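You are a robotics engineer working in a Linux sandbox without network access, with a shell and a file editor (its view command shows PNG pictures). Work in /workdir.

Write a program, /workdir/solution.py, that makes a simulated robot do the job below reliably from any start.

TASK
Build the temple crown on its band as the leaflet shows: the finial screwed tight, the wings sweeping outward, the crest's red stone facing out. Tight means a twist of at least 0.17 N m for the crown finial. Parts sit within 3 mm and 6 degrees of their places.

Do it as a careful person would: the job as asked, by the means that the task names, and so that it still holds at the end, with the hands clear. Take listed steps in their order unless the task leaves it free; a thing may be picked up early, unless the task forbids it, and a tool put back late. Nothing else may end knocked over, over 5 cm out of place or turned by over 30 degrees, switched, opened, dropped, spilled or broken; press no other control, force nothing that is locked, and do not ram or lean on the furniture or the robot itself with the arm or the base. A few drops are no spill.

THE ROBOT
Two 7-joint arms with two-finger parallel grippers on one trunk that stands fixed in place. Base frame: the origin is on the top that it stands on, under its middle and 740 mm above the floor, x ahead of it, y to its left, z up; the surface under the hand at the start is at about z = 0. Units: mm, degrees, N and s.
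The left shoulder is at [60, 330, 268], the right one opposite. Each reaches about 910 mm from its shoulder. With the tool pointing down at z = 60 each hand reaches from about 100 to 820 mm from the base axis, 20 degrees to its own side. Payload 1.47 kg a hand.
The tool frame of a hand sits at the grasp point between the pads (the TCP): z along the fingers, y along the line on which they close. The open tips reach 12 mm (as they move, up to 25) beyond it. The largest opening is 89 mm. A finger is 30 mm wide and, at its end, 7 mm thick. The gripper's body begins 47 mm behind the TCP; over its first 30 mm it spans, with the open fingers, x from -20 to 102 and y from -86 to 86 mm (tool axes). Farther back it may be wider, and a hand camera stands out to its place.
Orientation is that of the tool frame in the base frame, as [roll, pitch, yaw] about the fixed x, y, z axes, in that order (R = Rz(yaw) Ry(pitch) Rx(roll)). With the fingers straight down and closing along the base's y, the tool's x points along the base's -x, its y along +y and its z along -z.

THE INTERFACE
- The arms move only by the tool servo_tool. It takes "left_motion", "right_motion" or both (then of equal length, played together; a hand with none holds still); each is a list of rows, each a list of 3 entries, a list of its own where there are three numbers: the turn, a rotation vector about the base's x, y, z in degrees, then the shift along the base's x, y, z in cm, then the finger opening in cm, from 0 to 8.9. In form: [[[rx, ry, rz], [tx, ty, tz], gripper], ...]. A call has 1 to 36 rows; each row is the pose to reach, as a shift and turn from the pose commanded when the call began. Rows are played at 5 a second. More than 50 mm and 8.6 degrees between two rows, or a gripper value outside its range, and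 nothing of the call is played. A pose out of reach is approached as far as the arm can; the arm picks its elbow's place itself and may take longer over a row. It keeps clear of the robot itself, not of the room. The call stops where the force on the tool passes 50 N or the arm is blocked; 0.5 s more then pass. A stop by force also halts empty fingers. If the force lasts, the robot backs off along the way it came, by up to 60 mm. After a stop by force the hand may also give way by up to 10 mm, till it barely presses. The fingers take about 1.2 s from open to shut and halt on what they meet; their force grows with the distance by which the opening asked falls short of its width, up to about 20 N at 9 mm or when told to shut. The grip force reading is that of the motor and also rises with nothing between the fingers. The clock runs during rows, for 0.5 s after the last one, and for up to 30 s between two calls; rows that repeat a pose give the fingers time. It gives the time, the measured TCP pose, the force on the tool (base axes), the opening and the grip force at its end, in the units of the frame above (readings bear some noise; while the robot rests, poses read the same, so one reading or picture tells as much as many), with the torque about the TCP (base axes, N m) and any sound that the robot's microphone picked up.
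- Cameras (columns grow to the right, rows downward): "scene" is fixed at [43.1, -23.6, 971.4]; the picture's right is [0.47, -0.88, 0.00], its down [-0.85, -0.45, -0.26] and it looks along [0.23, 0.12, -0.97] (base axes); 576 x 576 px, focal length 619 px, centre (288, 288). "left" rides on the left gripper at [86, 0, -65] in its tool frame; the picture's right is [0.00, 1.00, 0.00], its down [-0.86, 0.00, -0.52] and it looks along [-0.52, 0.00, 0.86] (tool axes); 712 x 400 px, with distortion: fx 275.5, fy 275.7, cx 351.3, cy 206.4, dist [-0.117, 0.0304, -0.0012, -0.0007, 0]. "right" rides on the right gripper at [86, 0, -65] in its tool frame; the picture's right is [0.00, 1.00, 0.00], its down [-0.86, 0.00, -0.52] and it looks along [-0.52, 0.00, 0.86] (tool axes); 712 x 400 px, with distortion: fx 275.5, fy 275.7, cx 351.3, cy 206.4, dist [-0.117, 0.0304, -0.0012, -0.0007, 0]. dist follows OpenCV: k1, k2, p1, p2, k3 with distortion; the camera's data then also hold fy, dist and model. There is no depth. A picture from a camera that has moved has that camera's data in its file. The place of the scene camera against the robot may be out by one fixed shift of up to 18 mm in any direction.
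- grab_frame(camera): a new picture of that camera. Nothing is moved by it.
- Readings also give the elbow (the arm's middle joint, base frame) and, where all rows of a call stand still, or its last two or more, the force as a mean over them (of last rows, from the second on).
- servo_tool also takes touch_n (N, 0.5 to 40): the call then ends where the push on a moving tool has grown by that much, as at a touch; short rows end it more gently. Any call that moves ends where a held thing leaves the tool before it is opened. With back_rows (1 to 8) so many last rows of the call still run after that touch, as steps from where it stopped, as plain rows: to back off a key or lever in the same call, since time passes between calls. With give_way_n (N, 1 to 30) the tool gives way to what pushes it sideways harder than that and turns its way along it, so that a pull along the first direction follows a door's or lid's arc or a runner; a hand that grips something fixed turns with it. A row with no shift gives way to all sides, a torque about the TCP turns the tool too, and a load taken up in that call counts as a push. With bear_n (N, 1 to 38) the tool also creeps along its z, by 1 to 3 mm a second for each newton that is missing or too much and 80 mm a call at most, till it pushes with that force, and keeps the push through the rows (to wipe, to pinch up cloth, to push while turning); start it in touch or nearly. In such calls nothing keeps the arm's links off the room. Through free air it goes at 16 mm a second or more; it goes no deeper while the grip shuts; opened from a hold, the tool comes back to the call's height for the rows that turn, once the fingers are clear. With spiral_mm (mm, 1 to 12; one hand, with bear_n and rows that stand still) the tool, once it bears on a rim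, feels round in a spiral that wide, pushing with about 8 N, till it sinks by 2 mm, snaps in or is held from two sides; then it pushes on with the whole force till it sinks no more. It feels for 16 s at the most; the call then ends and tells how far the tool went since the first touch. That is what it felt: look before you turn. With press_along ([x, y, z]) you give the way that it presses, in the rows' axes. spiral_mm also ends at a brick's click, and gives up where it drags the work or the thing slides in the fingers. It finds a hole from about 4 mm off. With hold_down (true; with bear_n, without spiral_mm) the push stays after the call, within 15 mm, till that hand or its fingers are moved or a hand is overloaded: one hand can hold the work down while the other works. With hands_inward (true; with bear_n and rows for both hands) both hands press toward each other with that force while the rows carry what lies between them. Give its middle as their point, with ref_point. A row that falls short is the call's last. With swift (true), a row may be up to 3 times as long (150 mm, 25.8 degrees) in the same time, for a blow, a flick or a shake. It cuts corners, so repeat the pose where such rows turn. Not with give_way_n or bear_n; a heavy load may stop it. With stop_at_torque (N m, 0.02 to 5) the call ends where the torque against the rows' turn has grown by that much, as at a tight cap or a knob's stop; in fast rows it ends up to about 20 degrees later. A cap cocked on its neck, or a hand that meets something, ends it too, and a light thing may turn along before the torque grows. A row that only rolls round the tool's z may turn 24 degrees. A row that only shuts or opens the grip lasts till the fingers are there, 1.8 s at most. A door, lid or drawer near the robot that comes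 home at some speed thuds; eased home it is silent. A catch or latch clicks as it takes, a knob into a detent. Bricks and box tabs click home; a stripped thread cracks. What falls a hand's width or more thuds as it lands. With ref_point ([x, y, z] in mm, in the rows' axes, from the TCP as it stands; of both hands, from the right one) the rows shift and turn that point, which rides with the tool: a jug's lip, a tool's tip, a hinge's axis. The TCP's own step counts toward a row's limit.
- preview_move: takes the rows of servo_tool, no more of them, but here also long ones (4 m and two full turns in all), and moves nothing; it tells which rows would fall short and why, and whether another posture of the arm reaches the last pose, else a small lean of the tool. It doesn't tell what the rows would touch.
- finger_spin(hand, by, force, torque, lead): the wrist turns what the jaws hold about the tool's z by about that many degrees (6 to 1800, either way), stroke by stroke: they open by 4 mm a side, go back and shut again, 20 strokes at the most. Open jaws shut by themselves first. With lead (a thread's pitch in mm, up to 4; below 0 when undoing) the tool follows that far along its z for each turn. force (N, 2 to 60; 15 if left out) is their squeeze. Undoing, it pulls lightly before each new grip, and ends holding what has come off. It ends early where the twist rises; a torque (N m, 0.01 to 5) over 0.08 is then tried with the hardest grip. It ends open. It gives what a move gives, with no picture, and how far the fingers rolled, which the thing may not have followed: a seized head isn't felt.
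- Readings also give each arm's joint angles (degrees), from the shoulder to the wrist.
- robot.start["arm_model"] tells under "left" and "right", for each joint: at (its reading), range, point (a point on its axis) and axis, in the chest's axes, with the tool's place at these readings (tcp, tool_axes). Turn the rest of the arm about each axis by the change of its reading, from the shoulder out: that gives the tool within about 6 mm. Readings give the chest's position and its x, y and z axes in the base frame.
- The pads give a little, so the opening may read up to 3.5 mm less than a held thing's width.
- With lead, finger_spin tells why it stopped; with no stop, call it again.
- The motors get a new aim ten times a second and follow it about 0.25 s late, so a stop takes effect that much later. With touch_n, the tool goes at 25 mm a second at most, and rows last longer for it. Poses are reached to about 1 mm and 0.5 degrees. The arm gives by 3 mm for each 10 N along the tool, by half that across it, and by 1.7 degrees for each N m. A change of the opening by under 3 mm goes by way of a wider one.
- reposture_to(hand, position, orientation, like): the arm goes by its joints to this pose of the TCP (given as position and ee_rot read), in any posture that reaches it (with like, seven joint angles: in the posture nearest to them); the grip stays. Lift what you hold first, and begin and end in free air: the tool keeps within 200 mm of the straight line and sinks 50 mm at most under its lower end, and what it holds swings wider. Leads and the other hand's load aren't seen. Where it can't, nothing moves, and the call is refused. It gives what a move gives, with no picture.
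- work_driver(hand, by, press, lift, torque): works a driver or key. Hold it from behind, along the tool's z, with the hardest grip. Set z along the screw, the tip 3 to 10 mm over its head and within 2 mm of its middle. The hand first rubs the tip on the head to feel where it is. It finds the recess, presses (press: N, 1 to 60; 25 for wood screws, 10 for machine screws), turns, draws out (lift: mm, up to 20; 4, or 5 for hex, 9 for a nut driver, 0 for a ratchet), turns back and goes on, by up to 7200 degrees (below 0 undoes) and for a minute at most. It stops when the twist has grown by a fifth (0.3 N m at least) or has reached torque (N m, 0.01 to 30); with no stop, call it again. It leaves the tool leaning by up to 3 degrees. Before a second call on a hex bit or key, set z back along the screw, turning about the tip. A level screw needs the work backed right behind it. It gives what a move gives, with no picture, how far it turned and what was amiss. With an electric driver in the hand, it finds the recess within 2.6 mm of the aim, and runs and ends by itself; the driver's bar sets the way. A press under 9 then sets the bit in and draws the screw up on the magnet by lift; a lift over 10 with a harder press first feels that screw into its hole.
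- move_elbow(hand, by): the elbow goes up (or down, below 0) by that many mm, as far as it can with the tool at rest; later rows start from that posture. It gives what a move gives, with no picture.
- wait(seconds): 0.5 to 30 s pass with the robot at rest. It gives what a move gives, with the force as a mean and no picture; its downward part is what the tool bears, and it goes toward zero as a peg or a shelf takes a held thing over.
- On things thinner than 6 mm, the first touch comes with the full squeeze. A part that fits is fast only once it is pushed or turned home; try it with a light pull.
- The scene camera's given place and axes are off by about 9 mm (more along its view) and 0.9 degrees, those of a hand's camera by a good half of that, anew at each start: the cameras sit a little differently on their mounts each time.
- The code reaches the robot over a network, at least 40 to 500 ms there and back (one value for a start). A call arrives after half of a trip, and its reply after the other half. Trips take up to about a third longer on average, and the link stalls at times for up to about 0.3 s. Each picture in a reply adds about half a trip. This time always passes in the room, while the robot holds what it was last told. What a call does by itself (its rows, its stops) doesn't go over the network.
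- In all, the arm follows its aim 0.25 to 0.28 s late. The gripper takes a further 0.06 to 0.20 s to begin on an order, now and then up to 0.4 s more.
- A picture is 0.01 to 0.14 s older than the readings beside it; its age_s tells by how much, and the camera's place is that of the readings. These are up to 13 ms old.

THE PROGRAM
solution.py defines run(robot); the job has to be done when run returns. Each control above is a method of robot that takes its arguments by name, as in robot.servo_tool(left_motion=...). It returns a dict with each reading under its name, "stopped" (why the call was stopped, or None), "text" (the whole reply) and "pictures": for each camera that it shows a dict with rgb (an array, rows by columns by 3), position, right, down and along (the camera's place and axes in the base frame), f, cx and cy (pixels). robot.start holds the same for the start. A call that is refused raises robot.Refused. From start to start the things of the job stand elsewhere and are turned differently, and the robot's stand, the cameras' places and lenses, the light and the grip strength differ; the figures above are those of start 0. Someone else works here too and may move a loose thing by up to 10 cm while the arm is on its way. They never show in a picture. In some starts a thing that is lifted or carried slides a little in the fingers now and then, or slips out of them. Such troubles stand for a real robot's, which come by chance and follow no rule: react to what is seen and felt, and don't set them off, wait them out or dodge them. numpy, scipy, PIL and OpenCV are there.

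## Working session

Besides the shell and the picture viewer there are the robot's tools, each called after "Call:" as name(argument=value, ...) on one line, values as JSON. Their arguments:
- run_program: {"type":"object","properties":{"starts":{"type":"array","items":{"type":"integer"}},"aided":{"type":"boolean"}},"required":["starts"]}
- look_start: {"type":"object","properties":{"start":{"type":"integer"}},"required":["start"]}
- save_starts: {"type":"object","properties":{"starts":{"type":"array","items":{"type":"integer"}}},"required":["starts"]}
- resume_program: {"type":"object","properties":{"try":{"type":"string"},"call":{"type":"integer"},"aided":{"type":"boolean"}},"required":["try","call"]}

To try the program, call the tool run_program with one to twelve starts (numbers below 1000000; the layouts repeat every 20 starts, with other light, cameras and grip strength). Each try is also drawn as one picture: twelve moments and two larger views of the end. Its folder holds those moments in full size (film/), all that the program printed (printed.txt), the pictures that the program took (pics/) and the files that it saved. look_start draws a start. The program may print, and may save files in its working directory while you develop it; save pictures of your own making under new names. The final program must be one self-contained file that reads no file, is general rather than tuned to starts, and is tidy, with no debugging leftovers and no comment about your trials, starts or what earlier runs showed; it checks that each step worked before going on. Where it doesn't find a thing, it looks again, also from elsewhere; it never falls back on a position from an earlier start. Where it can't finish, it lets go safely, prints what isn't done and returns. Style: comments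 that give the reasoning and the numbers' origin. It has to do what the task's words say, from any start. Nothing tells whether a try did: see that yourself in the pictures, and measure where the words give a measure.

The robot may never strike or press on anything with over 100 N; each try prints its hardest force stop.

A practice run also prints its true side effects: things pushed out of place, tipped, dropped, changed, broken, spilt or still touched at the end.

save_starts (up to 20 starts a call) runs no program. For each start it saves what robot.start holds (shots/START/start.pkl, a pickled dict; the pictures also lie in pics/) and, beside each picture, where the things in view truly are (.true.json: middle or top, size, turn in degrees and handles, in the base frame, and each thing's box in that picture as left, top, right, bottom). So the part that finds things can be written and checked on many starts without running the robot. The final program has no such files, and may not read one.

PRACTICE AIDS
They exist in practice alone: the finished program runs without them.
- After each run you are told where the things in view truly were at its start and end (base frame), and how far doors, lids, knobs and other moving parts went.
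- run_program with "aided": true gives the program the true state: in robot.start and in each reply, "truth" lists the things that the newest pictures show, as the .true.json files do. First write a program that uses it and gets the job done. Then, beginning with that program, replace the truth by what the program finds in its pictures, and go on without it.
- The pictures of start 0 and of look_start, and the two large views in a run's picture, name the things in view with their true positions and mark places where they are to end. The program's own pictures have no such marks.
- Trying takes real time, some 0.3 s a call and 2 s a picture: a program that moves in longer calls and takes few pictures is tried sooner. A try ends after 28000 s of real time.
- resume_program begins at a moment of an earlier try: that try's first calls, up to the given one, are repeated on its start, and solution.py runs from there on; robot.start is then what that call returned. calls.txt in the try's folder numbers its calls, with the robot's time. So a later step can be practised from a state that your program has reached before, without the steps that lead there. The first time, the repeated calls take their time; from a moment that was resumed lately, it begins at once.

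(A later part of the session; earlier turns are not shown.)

```bash
cd /workdir && cat dev/src/10* dev/src/20* dev/src/30*
```

```text
import collections
import functools
import itertools

import cv2
import numpy as np
from scipy.spatial.transform import Rotation

# --------------------------------------------------------------------------- geometry
# Lengths are in mm and angles in degrees. A pose is a 4 x 4 matrix.

X, Y, Z = np.eye(3)
inverse = np.linalg.inv


def unit(vectors):
    return vectors / np.maximum(np.linalg.norm(vectors, axis=-1, keepdims=True), 1e-9)


def wrap(angle):
    return (angle + 180) % 360 - 180


def angle_between(a, b):
    return np.degrees(np.arctan2(np.linalg.norm(np.cross(a, b), axis=-1), np.sum(a * b, axis=-1)))


def heading_of(vector):
    return np.degrees(np.arctan2(vector[..., 1], vector[..., 0]))


def shifted(offset):
    pose = np.eye(4)
    pose[:3, 3] = offset
    return pose


def turned(rotation_vector):
    pose = np.eye(4)
    pose[:3, :3] = Rotation.from_rotvec(rotation_vector, degrees=True).as_matrix()
    return pose


def turn_of(pose):
    return Rotation.from_matrix(pose[..., :3, :3]).as_rotvec(degrees=True)


def swing(a, b):
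    """The shortest turn that takes direction a to direction b."""
    return turned(unit(np.cross(a, b) + 1e-8 * X) * angle_between(a, b))


def place(pose):
    return pose[..., :3, 3]


def moved(pose, points):
    return points @ np.swapaxes(pose[..., :3, :3], -1, -2) + place(pose)[..., None, :]


def raised(pose, height):
    return shifted(Z * height) @ pose


def apart(pose, other):
    """The mm and the degrees between two poses."""
    return np.linalg.norm(place(pose) - place(other)), np.linalg.norm(turn_of(pose @ inverse(other)))


def between(start, goal, share):
    pose = turned(turn_of(goal @ inverse(start)) * share) @ start
    pose[:3, 3] = place(start) + (place(goal) - place(start)) * share
    return pose


def pointing(heading, tilt):
    """Fingers down and camera side toward the heading; a tilt above 0 lifts the camera side."""
    return turned(Z * heading) @ turned(-Y * tilt) @ turned(X * 180)


def all_round(count, pose=np.eye(4)):
    """The pose turned about the vertical in equal steps."""
    return np.array([turned(Z * heading) @ pose for heading in np.arange(count) * 360 / count])


def grid(half_x, half_y, step):
    """Level offsets around the origin, as an array of rows, columns and coordinates."""
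    x, y = np.meshgrid(np.arange(-half_x, half_x + 1e-3, step), np.arange(-half_y, half_y + 1e-3, step), indexing="ij")
    return np.stack([x, y, np.zeros_like(x)], axis=-1)


def spread(pose, offsets):
    poses = np.tile(pose, (offsets.size // 3, 1, 1))
    poses[:, :3, 3] += offsets.reshape(-1, 3)
    return poses


class Solid:
    """A box, or a cylinder about its own z, given by two opposite corners in some frame.

    A cylinder's radius may shrink by `taper` toward its top, which counts for distances only.
    """

    def __init__(self, low, high, cylinder=False, frame=np.eye(4), taper=0):
        self.low, self.high, self.cylinder = np.minimum(low, high), np.maximum(low, high), cylinder
        self.frame, self.taper, self.half = frame, taper, (self.high - self.low) / 2
        self.middle, self.size = moved(frame, (self.high + self.low) / 2)[0], np.linalg.norm(self.half)

    def at(self, pose):
        return Solid(self.low, self.high, self.cylinder, pose @ self.frame, self.taper)

    def distance(self, points):
        x, y, z = np.moveaxis((points - self.middle) @ self.frame[:3, :3], -1, 0)
        if self.cylinder:
            x = np.hypot(x, y) - self.half[0] + self.taper * np.clip(0.5 + z / self.half[2] / 2, 0, 1)
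            y = np.minimum(x, 0)
        else:
            x, y = np.abs(x) - self.half[0], np.abs(y) - self.half[1]
        z = np.abs(z) - self.half[2]
        outside = np.sqrt(np.maximum(x, 0) ** 2 + np.maximum(y, 0) ** 2 + np.maximum(z, 0) ** 2)
        return outside + np.minimum(np.maximum(np.maximum(x, y), z), 0)

    def hides(self, points, eye, margin):
        """Whether the solid, grown by the margin, lies between the eye and each point."""
        half = np.maximum(self.half + margin, 0.1)
        origin, ray = (points - self.middle) @ self.frame[:3, :3], (eye - points) @ self.frame[:3, :3] + 1e-9
        middle, reach = -origin / ray, half / np.abs(ray)
        if self.cylinder:
            length = np.sum(ray[:, :2] ** 2, axis=1, keepdims=True)
            middle[:, :2] = -np.sum((origin * ray)[:, :2], axis=1, keepdims=True) / length
            room = half[0] ** 2 - np.sum((origin + middle * ray)[:, :2] ** 2, axis=1, keepdims=True)
            reach[:, :2] = np.sign(room) * np.sqrt(np.abs(room) / length)
        return np.maximum((middle - reach).max(axis=1), 0) < np.minimum((middle + reach).min(axis=1), 1)

    def surface(self, spacing):
        counts = np.ceil(2 * self.half / spacing).astype(int) + 1
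        grid = np.array(list(itertools.product(*[np.linspace(-1, 1, n) for n in counts])))
        grid = grid[np.abs(grid).max(axis=1) == 1]
        if self.cylinder:
            grid[:, :2] = unit(grid[:, :2]) * np.abs(grid[:, :2]).max(axis=1, keepdims=True)
        return (grid * self.half) @ self.frame[:3, :3].T + self.middle


def column(radius, bottom, top, x=0, y=0, taper=0):
    return Solid([x - radius, y - radius, bottom], [x + radius, y + radius, top], cylinder=True, taper=taper)


def clearance(points, solids, margins=0, far=60.0):
    """The least distance, up to `far`, from each set of points (last but one axis) to any of the solids."""
    least = np.full(points.shape[:-2], far)
    low, high = points.min(axis=-2), points.max(axis=-2)
    for solid in solids:
        near = solid.distance((low + high) / 2) - np.linalg.norm(high - low, axis=-1) / 2 < least + np.max(margins)
        if near.any():
            least[near] = np.minimum(least[near], (solid.distance(points[near]) - margins).min(axis=-1))
    return least


# --------------------------------------------------------------------------- the robot's shape

FULL_OPENING, PAD = 89, 15  # the pads reach this far to either side of the TCP
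# The hand camera in the tool frame, as specified; columns: right, down, along, place.
CAMERA_MOUNT = shifted([86, 0, -65]) @ turned(-Y * 31.07) @ turned(Z * 90)


def fingertip(opening):
    """How far the tips reach past the TCP: they swing on 55 mm links, from 12 mm open to 25 mm shut."""
    return np.sqrt(55 ** 2 - (opening / 2 - 9) ** 2) - 30


def finger_solids(opening):
    """Pad, back, knuckle and links of both fingers in the tool frame, measured from pictures."""
    gap, tip, linkage = opening / 2, fingertip(opening), 54 + 0.4 * opening
    return [Solid([-width, side * gap, tip - back], [width, side * outer, tip - front])
            for side in (1, -1)
            for width, outer, back, front in ((PAD, gap + 7, 41, 0), (9, gap + 14, 45, 8), (15, gap + 20, 60, 41),
                                              (8, gap + 30, 70, 48), (15, linkage, 100, 60))]


# The gripper's body in three steps and its plug; the camera and its stalk.
PALM = [Solid([-23, -54, -60], [23, 54, -45]), Solid([-33, -54, -100], [33, 54, -60]), column(42, -170, -100),
        Solid([-58, -20, -125], [-30, 20, -75])]
CAMERA_BODY = [Solid([70, -22, -92], [106, 22, -50]), Solid([33, -10, -125], [80, 10, -80])]
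PALM_POINTS = np.vstack([solid.surface(18) for solid in PALM + CAMERA_BODY])


def hand_points(*openings):
    """Points on the hand's surface, with the fingers at each of the openings."""
    return np.vstack([PALM_POINTS] + [solid.surface(8 if solid.high[2] > -20 else 15)
                                      for opening in openings for solid in finger_solids(opening)])


LINK_RADIUS = 52
MAST = [column(50, 0, 60), Solid([-75, -28, 0], [68, 28, 105]), Solid([-80, -18, 0], [18, 18, 1000])]  # of the scene camera


class Chain:
    """The kinematics of one arm, from robot.start["arm_model"], for many postures at once."""

    def __init__(self, model, chest):
        self.zero, self.limits = np.array(model["at"]), np.array(model["range"])
        self.limits[3, 0] = 42  # with less bend at the elbow, the robot counts the arm as stretched
        self.points = moved(chest, np.array(model["point"]))
        self.axes = unit(np.array(model["axis"])) @ chest[:3, :3].T
        tool = shifted(model["tcp"])
        tool[:3, :3] = Rotation.from_matrix(np.array(model["tool_axes"]).T).as_matrix()
        self.tool = chest @ tool

    def forward(self, joints):
        """The tool's poses, and a point on each joint's axis with that axis."""
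        pose, points, axes = np.tile(np.eye(4), (len(joints), 1, 1)), [], []
        for point, axis, angle in zip(self.points, self.axes, (joints - self.zero).T):
            points.append(pose[:, :3, :3] @ point + place(pose))
            axes.append(pose[:, :3, :3] @ axis)
            step = np.tile(np.eye(4), (len(joints), 1, 1))
            step[:, :3, :3] = Rotation.from_rotvec(np.outer(angle, axis), degrees=True).as_matrix()
            step[:, :3, 3] = point - step[:, :3, :3] @ point
            pose = pose @ step
        return pose @ self.tool, np.stack(points, axis=1), np.stack(axes, axis=1)

    def solve(self, goals):
        """Elbow-up postures for the goals, and the degrees that each has to spare at its joints' ends."""
        joints = np.tile([0.0, -10, 0, 120, 0, 70, 0], (len(goals), 1))
        wrists = place(goals) - 200 * goals[:, :3, 2]
        joints[:, 0] = heading_of(wrists - self.points[0]) * np.sign(self.axes[0, 2])
        # Damped least squares for the place and the direction of the tool. The freedom that is
        # left goes into keeping the upper arm (joint 3) and the forearm (joint 5) unrolled.
        unroll = np.diag([0, 0, 1, 0, 0.25, 0]) * 1e-3
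        for _ in range(30):
            tool, points, axes = self.forward(joints)
            along = tool[:, None, :3, 2]
            jacobian = np.concatenate([np.cross(axes, place(tool)[:, None] - points) / 150,
                                       np.cross(axes, along)], axis=2)[:, :6]
            error = np.concatenate([(place(goals) - place(tool)) / 150, goals[:, :3, 2] - along[:, 0]], axis=1)
            normal = jacobian @ np.swapaxes(jacobian, 1, 2) + unroll + 2e-3 * np.eye(6)
            pull = jacobian @ error[..., None] - (np.radians(joints[:, :6]) @ unroll)[..., None]
            step = np.degrees(np.linalg.solve(normal, pull)[..., 0])
            joints[:, :6] += step / np.maximum(1, np.abs(step).max(axis=1, keepdims=True) / 15)
        tool, _, axes = self.forward(joints)
        joints[:, 6] = np.sum(turn_of(goals @ inverse(tool)) * axes[:, 6], axis=1)
        spare = np.minimum(joints - self.limits[:, 0], self.limits[:, 1] - joints).min(axis=1)
        missed = np.linalg.norm(place(goals) - place(tool), axis=1) + angle_between(goals[:, :3, 2], tool[:, :3, 2])
        return joints, np.where(missed < 3, spare, -missed)

    def stages(self, start, end):
        """Postures from start to end, so close that the tool keeps well within reposture_to's bounds between them.

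        It refuses a move on which the tool would stray 200 mm from the straight line or sink 50 mm.
        """
        path = place(self.forward(np.linspace(start, end, 9))[0])
        stray = np.linalg.norm(path - np.linspace(path[0], path[-1], 9), axis=1).max()
        if stray < 140 and path[:, 2].min() > path[[0, -1], 2].min() - 25:
            return [end]
        return self.stages(start, (start + end) / 2) + self.stages((start + end) / 2, end)

    def link_points(self, joints):
        """Points along the middle of the arm, from the elbow to the flange."""
        tool, points, _ = self.forward(joints)
        flange = place(tool) - 190 * tool[:, :3, 2]
        forearm = [points[:, 3] + (points[:, 5] - points[:, 3]) * share for share in np.linspace(0, 1, 6)]
        return np.stack(forearm + [points[:, 6], flange], axis=1)


# --------------------------------------------------------------------------- moving an arm

TRAVEL_FLOOR = 205  # a hand crosses the table above this: the finished crown is 189 mm high


class Trouble(Exception):
    """A step did not work out. It may be tried again."""


class OutOfReach(Trouble):
    """An arm found no way to its goal."""


def still(opening, rows=1):
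    return [[[0, 0, 0], [0, 0, 0], opening / 10]] * rows


def straight(start, goal, step=45, turn=8.4):
    """Poses up to the goal, within what one row may shift and turn (50 mm, 8.6 degrees)."""
    distance, angle = apart(start, goal)
    count = int(np.ceil(max(distance / step, angle / turn, 1)))
    return [between(start, goal, share) for share in np.linspace(0, 1, count + 1)[1:]]


def overhead(poses, points):
    """The poses, raised until the points, and a part hanging 50 mm under them, clear everything on the table."""
    poses = poses.copy()
    poses[:, 2, 3] = np.maximum(poses[:, 2, 3], TRAVEL_FLOOR + 50 - (poses[:, 2, :3] @ points.T).min(axis=1))
    return poses


class Arm:
    """One arm with its gripper and camera."""

    def __init__(self, robot, side):
        self.robot, self.side, self.reply = robot, side, robot.start
        chest = shifted(robot.start["chest position"])
        chest[:3, :3] = np.array(robot.start["chest axes"]).T
        self.chain = Chain(robot.start["arm_model"][side], chest)
        self.shoulder = self.chain.points[0]
        self.outward = np.sign(self.shoulder[1])
        self.column = column(LINK_RADIUS, 0, self.shoulder[2] + 62, *self.shoulder[:2])
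        self.opening = FULL_OPENING  # as ordered
        self.mount_error = np.eye(4)  # from the camera's given pose to its true one
        self.part = self.grips = self.held = None  # what the hand holds, how, and its pose in the tool frame
        self.partner = None
        self.missed = []  # poses that turned out to be out of reach

    def reading(self, name):
        return np.array(self.reply[f"{self.side}_{name}"], float)

    @property
    def pose(self):
        pose = shifted(self.reading("position"))
        pose[:3, :3] = Rotation.from_euler("xyz", self.reading("ee_rot"), degrees=True).as_matrix()
        return pose

    @property
    def width(self):
        return float(np.clip(self.reading("width"), 0, FULL_OPENING))

    @property
    def stopped(self):
        return self.reply["stopped"]

    def holds(self):
        """The pads give, but never down to nothing, even on a 4 mm plate."""
        return self.part is not None and self.width > 1.5

    def hand_solids(self):
        return [solid.at(self.pose) for solid in PALM + finger_solids(self.width)]

    def solids(self):
        joints = self.reading("joint angles")[None]
        # The upper arm leaves the shoulder sideways, along the second joint's axis.
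        side = self.chain.forward(joints)[2][0, 1]
        links = np.vstack([self.shoulder, self.shoulder + 130 * side, self.chain.link_points(joints)[0]])
        return (self.hand_solids() + [solid.at(self.pose) for solid in CAMERA_BODY]
                + [column(LINK_RADIUS, 0, np.linalg.norm(b - a)).at(shifted(a) @ swing(Z, b - a))
                   for a, b in zip(links, links[1:])])

    def load_solids(self):
        return [solid.at(self.pose @ self.held) for solid in self.part.solids] if self.part else []

    def room(self, poses, joints, points, solids):
        """The clearance of hand and links, less a margin that grows away from the fingertips."""
        margins = 0.5 + 0.05 * np.maximum(np.linalg.norm(points, axis=1) - 30, 0)
        return np.minimum(clearance(moved(poses, points), solids, margins),
                          clearance(self.chain.link_points(joints), solids, LINK_RADIUS + 5))

    def leeway(self, poses, joints, points):
        """How far hand and links stay out of the room that the robot insists on round its own body."""
        hand, links = moved(poses, points[::3]), self.chain.link_points(joints)
        gaps = ((MAST, 5, 55), ([self.column], 40, 40), ([self.partner.column], 85, 100),
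                (self.partner.solids(), 50, 100))
        return np.min([np.minimum(clearance(hand, solids, hand_gap), clearance(links, solids, link_gap))
                       for solids, hand_gap, link_gap in gaps], axis=0)

    def merit(self, poses, points, solids, floors=(), slack=0):
        """How comfortable each pose is, up to 12; -inf where it is out of reach or, by over `slack`, out of room.

        The fingertips may press 0.8 mm into the floors, which takes about 2 N.
        """
        merits, over_floor = np.full(len(poses), -np.inf), 0.05 * (points[:, 2].max() - points[:, 2]) - 0.8
        usable = (poses[:, 2, :3] @ points[::3].T).min(axis=1) + poses[:, 2, 3] > -0.8 - slack
        for missed in self.missed:
            usable &= ((np.linalg.norm((place(poses) - place(missed))[:, :2], axis=1) > 40)
                       | (np.linalg.norm(turn_of(poses @ inverse(missed)), axis=1) > 25))
        for some in np.array_split(np.flatnonzero(usable), usable.sum() // 300 + 1):  # in batches, to spare memory
            some = some[clearance(moved(poses[some], points), floors, over_floor, far=1.0) + slack > 0]
            above = overhead(poses[some], points)
            (joints, joints_above), spares = (np.split(result, 2)
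                                              for result in self.chain.solve(np.vstack([poses[some], above])))
            spare = np.minimum(*spares) - 1
            kept = (spare > 0) & (np.abs(joints[:, 6] - joints_above[:, 6]) < 180)
            some, joints = some[kept], joints[kept]
            room = self.room(poses[some], joints, points, solids) + slack
            leeway = np.minimum(self.leeway(poses[some], joints, points),
                                self.leeway(above[kept], joints_above[kept], points))
            shares = np.clip([room / 4, spare[kept] / 25, leeway / 40], 0, 1)
            merits[some] = np.where(shares.min(axis=0) > 0, 4 * np.sqrt(shares).sum(axis=0), -np.inf)
        return merits

    def call(self, control, **arguments):
        try:
            self.reply = getattr(self.robot, control)(**arguments)
        except self.robot.Refused as refusal:
            raise Trouble(f"{control} was refused: {refusal}")

    def rows(self, rows, **options):
        self.call("servo_tool", **{self.side + "_motion": rows}, **options)

    def rows_for(self, path, origin):
        return [[turn_of(pose @ inverse(origin)).tolist(), ((place(pose) - place(origin)) / 10).tolist(),
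                 self.opening / 10] for pose in path]

    def play(self, path, **options):
        """Follows the poses until the path ends or the robot stops."""
        origin = self.pose
        for first in range(0, len(path), 36):
            piece = path[first:first + 36]
            self.rows(self.rows_for(piece, origin), **options)
            origin = piece[-1]
            if self.stopped:
                return

    def glide(self, goal, step=25, **options):
        self.play(straight(self.pose, goal, step), **options)

    def set_opening(self, opening):
        self.opening = float(np.clip(opening, 0, FULL_OPENING))
        self.rows(still(self.opening))

    def settle(self, goal, height_play=1.0):
        """Joint friction leaves a move up to 1.5 mm off; damped corrections bring that under 0.4 mm."""
        for _ in range(6):
            error = place(goal) - place(self.pose)
            if np.linalg.norm(error[:2]) < 0.4 and abs(error[2]) < height_play and apart(self.pose, goal)[1] < 0.7:
                return
            self.glide(between(self.pose, goal, 0.7))

    def route(self, goal, solids):
        """Poses with their postures that lead to the goal by steady turns of the joints, clear of everything."""
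        points = hand_points(max(self.width, self.opening))[::2]
        if self.part:
            points = np.vstack([points, moved(self.held, self.part.points)])
        solids = solids + self.partner.load_solids() + [column(2000, 0, TRAVEL_FLOOR - 25)]
        start, end = self.reading("joint angles"), self.chain.solve(goal[None])[0][0]
        middle = self.chain.forward((start + end)[None] / 2)[0][0]
        outward = unit((place(middle) - self.shoulder) * [1, 1, 0])
        asides = [outward * out for out in (0, 70, -70, 140, -140)] + [X * 100, X * 200]  # the latter, round the mast
        detours = np.array([shifted(Z * up + aside) @ middle for up in (0, 50, 110, 180) for aside in asides])
        postures, spares = self.chain.solve(detours)
        routes, rooms = [[start, end]] + [[start, posture, end] for posture in postures[spares > 3]], []
        for route in routes:
            joints = np.vstack([np.linspace(a, b, 20) for a, b in zip(route, route[1:])])[1:-1]
            poses = self.chain.forward(joints)[0]
            rooms.append(min(self.room(poses, joints, points, solids).min(), self.leeway(poses, joints, points).min()))
            if rooms[-1] > 10:
                break
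        if max(rooms) < -5:
            return []
        route = routes[np.argmax(rooms)]
        postures = [stage for a, b in zip(route, route[1:]) for stage in self.chain.stages(a, b)]
        return list(zip([*self.chain.forward(np.array(postures))[0][:-1], goal], postures))

    def travel(self, goal, solids):
        """Goes up, across above everything on the table, and down to the goal.

        Crossing by rows would let the elbow drift, so the arm crosses by its joints, into the posture planned for.
        """
        up, over = overhead(np.array([self.pose, goal]), hand_points(self.width))
        if apart(self.pose, up)[0] > 10:
            self.glide(up, 45)
            self.check_unstopped()
        route = self.route(over, solids)
        for pose, joints in route:
            angles = Rotation.from_matrix(pose[:3, :3]).as_euler("xyz", degrees=True)
            try:
                self.call("reposture_to", hand=self.side, position=place(pose).tolist(), orientation=angles.tolist(),
                          like=joints.tolist())
            except Trouble:
                break
            self.check_unstopped()
        if apart(self.pose, over)[0] < 10 < apart(self.pose, goal)[0]:
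            self.glide(goal, 45)
            self.check_unstopped()
        distance, angle = apart(self.pose, goal)
        if distance > 12 or angle > 4:
            self.missed.append(goal)
            raise OutOfReach(f"the {self.side} arm cannot reach its goal")

    def check_unstopped(self):
        if self.stopped:
            raise Trouble(f"the {self.side} arm was stopped on its way: {self.stopped}")

    def park(self, solids):
        """Moves out to the arm's own side, which leaves the whole board to the other one."""
        goal = shifted(self.shoulder * [1, 1, 0] + [170, 440 * self.outward, 290]) @ pointing(30 * self.outward, 0)
        if apart(self.pose, goal)[0] > 20:
            self.travel(goal, solids)

    def look(self):
        self.rows(still(self.opening, 2))  # a picture is older than its readings, so the hand has to be at rest
        picture = self.robot.grab_frame(camera=self.side)["pictures"][self.side]
        return View(picture, self, self.pose, self.hand_solids() + self.partner.solids())

    def look_at(self, target, heading, tilt, distance, solids):
        """A picture of the target from the pose asked for or a comfortable one near it; None if there is none."""
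        changes = np.array(list(itertools.product((0, 12, -12, 25, -25, 40, -40), (0, 10, -10, -20), (0, 40))))
        poses = []
        for turn, lean, back in changes:
            tool = pointing(heading + turn, tilt + lean)
            poses.append(shifted(target - moved(tool @ CAMERA_MOUNT, Z * (distance + back))[0]) @ tool)
        everything = solids + [column(2000, 0, TRAVEL_FLOOR - 45)] + self.partner.load_solids()
        merits = self.merit(np.array(poses), hand_points(FULL_OPENING), everything) - np.abs(changes).sum(axis=1) / 15
        if not np.isfinite(merits.max()):
            return None
        try:
            self.travel(poses[np.argmax(merits)], solids)
        except OutOfReach:
            return None
        if self.opening < FULL_OPENING:
            self.set_opening(FULL_OPENING)
        return self.look()
```

```bash
cd /workdir && cat dev/src/40* dev/src/50*
```

```text
# --------------------------------------------------------------------------- shapes as a camera sees them

# A tone is a mix of red, green and blue that is higher inside an edge than outside it.
BRIGHT = np.array([0.1, 0.7, 0.2])  # little red, so that the red felt counts as dark
GOLDEN = np.array([0.3, 0.8, -1.1])
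GREY = np.array([-1.2, 0.8, 0.4])  # grey against the red felt
EITHER = np.zeros(3)  # any change of colour will do
PLATE = 4  # the thickness of fan, wings and crest


def edge_samples(points, tangents, first, second, tone, sharp):
    """Rows of: point, tangent, normals of the two faces that meet there, tone, and whether it is a crease.

    A smooth edge shows only where it is the silhouette; a crease shows whenever its first face does.
    """
    columns = np.broadcast_arrays(points, unit(tangents), unit(first), unit(second), tone, np.full(3, float(sharp)))
    return np.concatenate(columns, axis=-1).reshape(-1, 18)[:, :16]


def line(a, b, first, second, tone, spacing=2.0):
    a, b = np.array(a, float), np.array(b, float)
    count = max(1, int(np.linalg.norm(b - a) / spacing))
    return edge_samples(a + np.outer((np.arange(count) + 0.5) / count, b - a), b - a, first, second, tone, True)


def rectangle(centre, half_x, half_y, tone, spacing=2.0):
    """The rim of a level face."""
    return np.vstack([line(centre + out * depth - along * (length - 1), centre + out * depth + along * (length - 1),
                           Z, out, tone, spacing)
                      for out, depth, along, length in ((X, half_x, Y, half_y), (-X, half_x, Y, half_y),
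                                                        (Y, half_y, X, half_x), (-Y, half_y, X, half_x))])


def spokes(count):
    angles = np.arange(count) * 2 * np.pi / count
    return np.stack([np.cos(angles), np.sin(angles), np.zeros(count)], axis=1)


def rim(radius, height, tone, up=1, side=(1, 0)):
    """The round edge of a level face that looks up (or down); side is the normal of the wall, (out, up)."""
    out = spokes(int(np.clip(radius * 3, 16, 100)))
    return edge_samples(out * radius + Z * height, np.cross(Z, out), Z * up, out * side[0] + Z * side[1], tone, True)


def wall(profile, tone):
    """The silhouette of a turned surface; the profile lists (radius, height) from the bottom upward."""
    profile, out, half_step = np.array(profile, float), spokes(60), np.tan(np.pi / 60)
    around, slopes = np.cross(Z, out), unit(np.diff(profile, axis=0))
    normals = [out * rise - Z * spread for spread, rise in slopes]
    samples = [edge_samples(out * radius + Z * height, around, below, above, tone, False)
               for (radius, height), below, above in zip(profile[1:], normals, normals[1:])
               if np.cross(below[0], above[0])[1] < 0]  # a hollow is never a silhouette
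    for low, high, (spread, rise), normal in zip(profile, profile[1:], slopes, normals):
        count = max(1, round(np.linalg.norm(high - low) / 2))
        skew = around * half_step * rise
        samples += [edge_samples(out * radius + Z * height, out * spread + Z * rise, normal + skew, normal - skew,
                                 tone, False)
                    for radius, height in low + np.outer((np.arange(count) + 0.5) / count, high - low)]
    return np.vstack(samples)


def cutout(corners, tone):
    """The silhouette of a plate in the x-z plane; its corners (x, z) run anticlockwise from the tab."""
    corners = np.array([[x, 0, z] for x, z in corners], float)
    edges = np.vstack([line(a + face * PLATE / 2, b + face * PLATE / 2, face, np.cross(Y, b - a), tone)
                       for a, b in zip(corners, corners[1:]) for face in (Y, -Y)])
    edges[:, 15] = 0
    return edges


class Shape:
    """Edges for finding a thing in pictures, solids that enclose it, and cores that can hide its own edges."""

    def __init__(self, name, edges, solids, cores=()):
        self.name, self.edges, self.solids, self.cores = name, np.vstack(edges), solids, cores
        self.points = np.vstack([solid.surface(7) for solid in solids] or [np.zeros(3)])
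        self.middle = (self.points.min(axis=0) + self.points.max(axis=0)) / 2

    def covers(self, pose):
        """Solids that are sure to be there when the shape is at this pose."""
        return []

    def outline(self, eye):
        """The edges that show from the eye (in the shape's frame): points, tangents, outward directions, tones."""
        points, tangents, first, second, tones = (self.edges[:, k:k + 3] for k in range(0, 15, 3))
        sight = unit(eye - points)
        sees_first, sees_second = np.sum(first * sight, axis=1) > 0, np.sum(second * sight, axis=1) > 0
        crease = sees_first & sees_second & (self.edges[:, 15] > 0)
        shown = np.flatnonzero((crease | (sees_first != sees_second))
                               & (np.abs(np.sum(tangents * sight, axis=1)) < 0.95))
        for core in self.cores:
            shown = shown[~core.hides(points[shown], eye, -0.6)]
        off_first = second - first * np.sum(first * second, axis=1, keepdims=True)
        outward = np.where(crease[:, None], off_first, first + second)[shown]
        across = unit(np.cross(tangents[shown], sight[shown]))
        return points[shown], tangents[shown], across * np.sign(np.sum(across * outward, axis=1))[:, None], tones[shown]


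class Thing:
    """A shape at a pose. `doubt` is how far the pose may be off: mm along, then degrees about the axes of `axes`."""

    def __init__(self, shape, pose, doubt=(0,) * 6, axes=None):
        self.shape, self.pose, self.doubt = shape, pose, np.array(doubt, float)
        self.axes = shifted(self.middle) if axes is None else axes
        self.support = 0.0  # the share of its edges that the last fit found in the pictures
        self.exposed = 0  # the number of edge points that had a chance to show

    @property
    def middle(self):
        return moved(self.pose, self.shape.middle)[0]

    def solids(self):
        return [solid.at(self.pose) for solid in self.shape.solids]


class View:
    """A picture from the camera of an arm, with the tool's pose at the time, or else from the scene camera."""

    def __init__(self, picture, arm=None, tool=None, hiders=()):
        self.picture, self.arm, self.tool, self.hiders = picture, arm, tool, hiders
        self.rgb = cv2.GaussianBlur(picture["rgb"].astype(np.float32), (0, 0), 0.6)

    @property
    def camera(self):
        if self.arm is None:
            return np.vstack([np.array([self.picture[key] for key in ("right", "down", "along", "position")]).T,
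                              [0, 0, 0, 1]])
        # The tool's reading is good to 0.2 mm; the place that comes with a picture only to 1 mm.
        return self.tool @ CAMERA_MOUNT @ self.arm.mount_error

    def project(self, points):
        """Pixel positions, by OpenCV's lens model; points far outside the picture get one outside it."""
        camera, lens = self.camera, self.picture
        local = (points - place(camera)) @ camera[:3, :3]
        depth = np.maximum(local[..., 2], 1e-3)
        x, y = np.clip(local[..., 0] / depth, -2.5, 2.5), np.clip(local[..., 1] / depth, -2.5, 2.5)
        k1, k2, p1, p2, k3 = lens.get("dist", np.zeros(5))
        r2 = x * x + y * y
        gain = 1 + r2 * (k1 + r2 * (k2 + r2 * k3))
        return np.stack([lens["f"] * (x * gain + 2 * p1 * x * y + p2 * (r2 + 2 * x * x)) + lens["cx"],
                         lens.get("fy", lens["f"]) * (y * gain + p1 * (r2 + 2 * y * y) + 2 * p2 * x * y) + lens["cy"]],
                        axis=-1)

    def grain(self, point):
        """The pixels that count as one at that point: from nearer than 200 mm, a shape's own errors outweigh them."""
        return max(1.0, 200 / np.linalg.norm(place(self.camera) - point))

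    def frames(self, points):
        pixels = self.project(points)
        return np.all((pixels > 6) & (pixels < np.array(self.rgb.shape[1::-1]) - 7), axis=-1)

    def shows(self, points, others=()):
        """Whether the points are in the picture with no finger or other solid in front of them."""
        shown, eye, solids = self.frames(points), place(self.camera), [*self.hiders, *others]
        if shown.any() and solids:
            # Only a solid whose bounding ball reaches into the cone of sight needs the exact test.
            sight = points[shown].mean(axis=0) - eye
            balls = np.array([solid.middle for solid in solids]) - eye
            spans = np.array([solid.size + 1 for solid in solids]) / np.linalg.norm(balls, axis=1)
            gaps = angle_between(balls, sight) - np.degrees(np.arcsin(np.minimum(spans, 1)))
            for k in np.flatnonzero(gaps < angle_between(points[shown] - eye, sight).max()):
                shown[shown] = ~solids[k].hides(points[shown], eye, 1.0)
        return shown

    def expects(self, shape, pose, others):
        """The shape's edges that should show: points, their pixels per mm outward, normals in the picture, tones."""
        points, tangents, outward, tones = shape.outline(moved(inverse(pose), place(self.camera))[0])
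        shown = self.shows(moved(pose, points), [*others, *shape.covers(pose)])
        points, tangents, outward = moved(pose, points[shown]), tangents[shown], outward[shown] @ pose[:3, :3].T
        pixels = self.project(points)
        normals = unit(self.project(points + tangents @ pose[:3, :3].T * 0.1) - pixels)[:, ::-1] * [1, -1]
        rates = np.sum((self.project(points + outward * 0.1) - pixels) * normals, axis=1, keepdims=True) / 0.1
        return points, outward * np.abs(rates), normals * np.sign(rates), tones[shown]

    def colours(self, pixels):
        grid = pixels.reshape(len(pixels), -1, 2).astype(np.float32)
        found = cv2.remap(self.rgb, grid, None, cv2.INTER_LINEAR, borderMode=cv2.BORDER_REPLICATE)
        return found.reshape(pixels.shape[:-1] + (3,))


def edge_strength(inner, outer, tones):
    """The step of the tone from outside to inside, as a share of the brightness there."""
    step = inner - outer
    toned = np.where(np.any(tones != 0, axis=-1), np.sum(step * tones, axis=-1), np.linalg.norm(step, axis=-1) / 1.5)
    return toned, toned / ((inner + outer).mean(axis=-1) / 2 + 30)


def firmness(contrast):
    """0 for grain and soft shading, 1 for a clear edge."""
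    return np.clip((contrast - 0.03) / 0.12, 0, 1)


def match_edges(thing, view, reach, others=()):
    """Searches across each expected edge, up to `reach` grains, for the real one.

    Returns the edge points, the grains that the edge moves per mm of each, the grains that it is off,
    and how firmly it was found.
    """
    points, rates, normals, tones = view.expects(thing.shape, thing.pose, others)
    if not len(points):
        return points, rates, np.zeros(0), np.zeros(0)
    pixels, along = view.project(points), normals[:, ::-1] * [1, -1]
    grain = view.grain(points.mean(axis=0))
    reach *= grain
    offsets = np.arange(-reach - 1.5, reach + 1.6, 0.5)
    profiles = np.mean([view.colours((pixels + along * side)[:, None] + normals[:, None] * offsets[:, None])
                        for side in (-1, 0, 1)], axis=0)
    step, contrast = edge_strength(profiles[:, :-4], profiles[:, 4:], tones[:, None])
    before, peak, after, offsets = step[:, :-2], step[:, 1:-1], step[:, 2:], offsets[3:-3]
    firm = firmness(contrast[:, 1:-1]) * (peak >= before) * (peak > after)
    best = np.arange(len(points)), np.argmax(firm * (np.abs(contrast[:, 1:-1]) ** 0.5)
                                             * np.exp(-(offsets / reach) ** 2), axis=1)
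    fraction = (after[best] - before[best]) / np.maximum(2 * (2 * peak[best] - before[best] - after[best]), 1e-6)
    return points, rates / grain, (offsets[best[1]] + 0.5 * np.clip(fraction, -0.5, 0.5)) / grain, firm[best]


MOUNT_DOUBT = np.array([8, 8, 8, 0.7, 0.7, 0.7])  # mm and degrees by which a camera may sit off its mount


def nudged(pose, axes, change):
    return axes @ shifted(change[:3]) @ turned(change[3:]) @ inverse(axes) @ pose


def fit(things, views, reaches, calibrate=(), others=()):
    """Moves the things, and the mounts of the cameras named, until the shapes' edges lie on the pictures' edges.

    This is Gauss-Newton with the doubts as priors. The search narrows from one reach to the next.
    """
    doubt = np.concatenate([thing.doubt for thing in things] + [MOUNT_DOUBT for _ in calibrate])
    origins = [thing.pose for thing in things] + [arm.mount_error for arm in calibrate]
    change = np.zeros(len(doubt))
    for reach in reaches:
        normal, pull = np.zeros((len(doubt),) * 2), np.zeros(len(doubt))
        for number, thing in enumerate(things):
            blockers = list(others) + [solid for other in things if other is not thing for solid in other.solids()]
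            found = expected = 0
            for view in views:
                points, rates, offsets, firm = match_edges(thing, view, reach, blockers)
                found, expected = found + np.sum(firm * np.exp(-offsets ** 2)), expected + len(points)
                jacobian = np.zeros((len(points), len(doubt)))
                movers = [(number, thing.axes, 1)] + [(len(things) + k, view.camera, -1)
                                                      for k, arm in enumerate(calibrate) if arm is view.arm]
                for k, axes, sign in movers:
                    levers = np.radians(np.cross(points - place(axes), rates))
                    jacobian[:, 6 * k:6 * k + 6] = sign * np.hstack([rates @ axes[:3, :3], levers @ axes[:3, :3]])
                weights = firm / (1 + (offsets / (reach / 3)) ** 2) ** 2
                normal += jacobian.T @ (jacobian * weights[:, None])
                pull += jacobian.T @ (offsets * weights)
            thing.support, thing.exposed = found / max(expected, 20), expected
        prior = 1 / np.maximum(doubt, 1e-4) ** 2
        change += np.linalg.solve(normal + np.diag(prior), pull - prior * change)
        for thing, origin, step in zip(things, origins, change.reshape(-1, 6)):
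            thing.pose = nudged(origin, thing.axes, step)
        for arm, origin, step in zip(calibrate, origins[len(things):], change.reshape(-1, 6)[len(things):]):
            arm.mount_error = origin @ nudged(np.eye(4), np.eye(4), step)

# --------------------------------------------------------------------------- the board and the crown
# All sizes were measured from calibrated hand camera pictures. A part's frame is at its foot, z up.

BOARD_TOP, BOARD_HALF = 12, np.array([160, 320])
BOARD = Shape("board", [rectangle(Z * BOARD_TOP, 149.9, 309.9, -BRIGHT, 10),
                        rectangle(Z * 11.2, 159.8, 319.7, BRIGHT, 10)], [])
FLOORS = [column(2000, -100, 0), Solid([*-BOARD_HALF, -100], [*BOARD_HALF, BOARD_TOP])]
# Room left for what stands round the board: the leaflet leans back behind it, a heaped basket is to its left
# and folded shirts are to its right.
SURROUNDINGS = [Solid([0, -900, -100], [400, 900, 400], frame=shifted(X * 170) @ turned(Y * 33)),
                Solid([-170, 322, 0], [400, 900, 70]), Solid([-170, 335, 0], [400, 900, 160]),
                Solid([-170, -900, 0], [400, -325, 50])]
HOLDER = Solid([-15, -9, 0], [15, 9, 13])  # the wooden block that a plate stands in, in the plate's frame
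HOLDER_FLOOR = 2  # above the felt

# The band's frame is level with the table, 12 mm under its bed. The crest's socket is toward -y.
ROD_TOP, SOCKET_TOP, SOCKET_FLOOR = 158, 60, 47
SOCKETS = [(0, 40, 12.4), (47.5, 0, 9.4), (-47.5, 0, 9.4), (0, -40, 9.4)]  # x, y, half the length
SOCKET_STONE = np.array([0, -46, 52])
BAND_RIMS = [rim(35.1, 64.9, BRIGHT), rim(75.1, 32.8, GREY), wall([(2.6, 75), (2.6, 140)], EITHER)]
SOCKET_RIMS = [edges for x, y, half in SOCKETS
               for edges in (rectangle(np.array([x, y, SOCKET_TOP - 0.3]), half, 5.25, BRIGHT),
                             rectangle(np.array([x, y, SOCKET_TOP + 0.2]), half - 2.9, 2.35, -BRIGHT))]
BED, DRUM, ROD = column(75, BOARD_TOP, 33), column(35.5, 33, 65), column(3, 65, ROD_TOP)
SOCKET_BODIES = [Solid([x - half, y - 5.25, 44], [x + half, y + 5.25, SOCKET_TOP]) for x, y, half in SOCKETS]


class Grips:
    """Ways to hold a part that all find it equally wide: tool poses in its frame, each with a cost."""

    def __init__(self, width, poses_and_costs, margin=13):
        self.width = width
        self.poses, self.costs = (np.array(values) for values in zip(*poses_and_costs))
        self.approach = min(width + 2 * margin, FULL_OPENING)  # the opening that goes down over it
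        # The tower leaves a finger hardly any room behind a plate's face.
        self.release = min(width + (5 if width == PLATE else 9), FULL_OPENING)


class Part(Shape):
    """A shape that can be handled: a flat one, or else a turned one.

    Its `grips` are firm; its `pinches` use only a corner of the pads, for when it has fallen over.
    """

    def __init__(self, name, edges, solids, cores, grips, pinches, flat):
        super().__init__(name, edges, solids, cores)
        self.grips, self.pinches, self.flat = grips, pinches, flat
        self.spins = all_round(1 if flat else 24)  # the turns that leave it the same

    def in_holder(self, pose):
        """Nothing else keeps a plate upright on the board."""
        return self.flat and pose[2, 2] > 0.98 and pose[2, 3] < BOARD_TOP + 8

    def covers(self, pose):
        return [HOLDER.at(pose)] if self.in_holder(pose) else []

    def standing(self):
        """The usual postures: in a holder, square to the board; else upright, astride the board's edge or upturned."""
        return all_round(4) if self.flat else [turned(-Y * tilt) for tilt in (0, 20, 180)]

    def tumbled(self):
        """All postures, in steps of about 20 degrees."""
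        tilts = range(0, 91, 18) if self in (FAN, CREST) else range(0, 181, 20)  # their two sides have one outline
        leans = [lean for tilt in tilts
                 for lean in all_round(max(1, round(18 * np.sin(np.radians(tilt)))), turned(Y * tilt))]
        if not self.flat:
            return leans
        return [lean @ turn for lean in leans for turn in all_round(4 if self is FAN else 20, turned(X * 90))]


def grip_at(point, orientation, width, side, depth):
    """The tool pose that has the point `depth` behind the fingertips and `side` off the pads' middle."""
    return shifted(point) @ orientation @ shifted([-side, 0, depth - fingertip(width)])


def round_part(name, edges, solids, cores, waist):
    """A turned part, held across its widest ring, `waist` above its foot."""
    width, grips = 2 * solids[0].half[0], []
    for tilt in (0, 15, -15, 30, -30, 40, -40, 50, -50, 60, -60):
        # The waist is as far inside both edges of the pad as leaves the pad's corner 2.5 mm above the foot.
        inset = (waist - 2.5) / (np.cos(np.radians(tilt)) + abs(np.sin(np.radians(tilt))))
        side = np.sign(tilt) * (inset - PAD)
        grips.append((grip_at(Z * waist, pointing(0, tilt), width, side, inset), abs(tilt) / 12))
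    pinches = [(grip_at(Z * waist, pointing(0, tilt), width, side, depth), 24 / min(depth, PAD - abs(side)))
               for tilt in range(-170, 181, 10) for side in (-10, -5, 0, 5, 10) for depth in (5, 9)]
    return Part(name, edges, solids, cores, [Grips(width, grips)], [Grips(width, pinches, margin=7)], flat=False)


def tier(name, profile):
    (base, _), (bulge, waist), _, (top, height) = profile
    edges = [rim(top, height, BRIGHT, side=(1, 0.4)), rim(3.2, height, -BRIGHT), wall(profile, EITHER),
             rim(base, 0, BRIGHT, up=-1)[::2], rim(3.2, 0, -BRIGHT, up=-1)]
    solids = [column(bulge, 0, waist), column(bulge, waist, height, taper=bulge - top - 0.5)]
    return round_part(name, edges, solids, [column(top, 0, height)], waist)


def slab(left, right, bottom, top):
    return Solid([left, -PLATE / 2, bottom], [right, PLATE / 2, top])


def face_grips(points):
    """Pads on a plate's faces, over one of the points (x, z). Over the tab it is least apt to swivel."""
    return Grips(PLATE, [(grip_at([x, 0, z], pointing(heading, tilt), PLATE, side, 10),
                          np.hypot(2 * x, z - 30) / 20 + abs(side) / 10 + abs(tilt) / 30)
                         for (x, z), heading, tilt, side
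                         in itertools.product(points, (0, 180), range(-60, 61, 10), (-7, 0, 7))])


def edge_grips(width, x, z):
    """Pads on a plate's edges, across the point (x, z)."""
    return Grips(width, [(grip_at([x, 0, z], pointing(heading, tilt), width, side, 10), abs(side) / 10 + abs(tilt) / 20)
                         for heading, tilt, side in itertools.product((90, -90), range(-70, 71, 10), (-7, 0, 7))])


def edge_pinches(width, x, z, skew):
    """The same on a line turned by the skew, with the pads' corners dipping only a little past the plate's middle."""
    pinches = []
    for heading, tilt, dip in itertools.product((90, -90), (35, 50, 60, 75, 90), (1.2, 2.5, 5, 9)):
        # The plate's middle cuts a corner off the pad; the point goes half-way along that cut.
        along_tip = min(dip / np.cos(np.radians(tilt)), 2 * PAD)
        depth = (dip - along_tip / 2 * np.cos(np.radians(tilt))) / np.sin(np.radians(tilt))
        for sign in (1, -1):
            orientation = turned(Y * skew) @ pointing(heading, sign * tilt)
            pinches.append((grip_at([x, 0, z], orientation, width, sign * (PAD - along_tip / 2), depth),
                            20 / (1 + dip) + abs(skew) / 20))
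    return Grips(width, pinches, margin=6)


def tab_corners(half):
    return [(-half, 14), (-half, 0), (half, 0), (half, 14)]


def plate(name, corners, tab, tone, solids, grips, chords):
    """A flat ornament on a 14 mm tab; `tab` is half its width. It can be pinched across the chords."""
    edges = [cutout(tab_corners(tab) + corners + tab_corners(tab)[:1], tone)]
    return Part(name, edges, solids + [slab(-tab, tab, 0, 14)], [], grips,
                [edge_pinches(*chord) for chord in chords], flat=True)


LARGE = tier("large tier", [(28.2, 0), (29.2, 13), (26.3, 24.4), (24, 31)])
MEDIUM = tier("medium tier", [(22, 0), (23, 12.4), (20.4, 20.8), (18, 27)])
SMALL = tier("small tier", [(15.8, 0), (16.6, 10.4), (13.9, 17.6), (11.6, 23)])
FINIAL_BODY = [column(12.2, 0, 13), column(7.1, 13, 29)]
FINIAL_PROFILE = [(0, 0), (12.2, 0), (12.2, 13), (7.1, 16.8), (10, 25), (7, 30), (3.2, 36), (0.6, 42)]
FINIAL = round_part("finial", [wall(FINIAL_PROFILE, GOLDEN)], FINIAL_BODY + [column(10, 18, 30), column(5, 30, 42)],
                    FINIAL_BODY, 9)
FAN = plate("fan", [(40.8 * np.sin(a), 53.1 - 40.8 * np.cos(a)) for a in np.radians(np.linspace(17, 343, 45))], 9,
            EITHER, [column(40.8, -PLATE / 2, PLATE / 2).at(shifted(Z * 53.1) @ turned(X * 90))],
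            [edge_grips(81.6, 0, 53.1), face_grips([(-20, 74), (20, 74)])],
            [(81.6, 0, 53.1, skew) for skew in (0, 25, -25, 50, -50)])
FAN_TAB = Shape("tab", [cutout(tab_corners(9), EITHER)], FAN.solids[1:], FAN.solids[:1])
# A wing sweeps toward its +x.
WING = plate("wing", [(10, 14), (16, 23.2), (20.8, 42), (23, 64.5), (3, 56), (-9, 42), (-12, 27), (-8.8, 14)], 6,
             GOLDEN, [slab(-12, 17, 14, 28), slab(-11, 22, 28, 48), slab(-3, 23, 48, 57), slab(8, 23, 57, 64)],
             [face_grips([(6, 40), (12, 48), (13, 54)])],
             [(28.6, 3.9, 33.8, 13), (31.3, 3.5, 32.6, 37), (70.7, 8.5, 32.3, -66)])
CREST_SIDE = [(9.8, 14), (16.8, 24), (19.2, 35.6), (14.4, 49.3)]
CREST = plate("crest", CREST_SIDE + [(0, 68.6)] + [(-x, z) for x, z in CREST_SIDE[::-1]], 6, GOLDEN,
              [slab(-19, 19, 14, 50), slab(-12, 12, 50, 59), slab(-5, 5, 59, 68)],
              [face_grips([(-11, 48), (-7, 53), (7, 53), (11, 48)]), edge_grips(38.4, 0, 35.6)],
              [(38.4, 0, 35.6, 0), (40.6, 1.2, 36.7, 39), (40.6, -1.2, 36.7, -39), (68.6, 0, 34.3, 90)])
CREST_STONE = np.array([0, -2.5, 37])

# The leaflet's steps, with each part's seat in the band's frame. The stone and the wings' tips point outward.
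FLIP = turned(Z * 180)
STEPS = [(LARGE, shifted(Z * 66)), (MEDIUM, shifted(Z * 97)), (SMALL, shifted(Z * 124)), (FINIAL, shifted(Z * 147)),
         (FAN, shifted([0, 40, SOCKET_FLOOR])), (WING, shifted([47.5, 0, SOCKET_FLOOR])),
         (WING, shifted([-47.5, 0, SOCKET_FLOOR]) @ FLIP), (CREST, shifted([0, -40, SOCKET_FLOOR]))]
THREAD_LENGTH, THREAD_PITCH = 6.5, 1.5  # the finial meets the thread this far above its seat


def band_shape(mounted, with_sockets=True):
    """The band, partly hidden by the parts on it. Without its sockets and plates it looks the same all round."""
    solids = [DRUM, ROD] + SOCKET_BODIES * with_sockets + [solid.at(seat) for part, seat in mounted
                                                           for solid in part.solids if with_sockets or not part.flat]
    return Shape("band", BAND_RIMS + SOCKET_RIMS * with_sockets, solids, solids)
```

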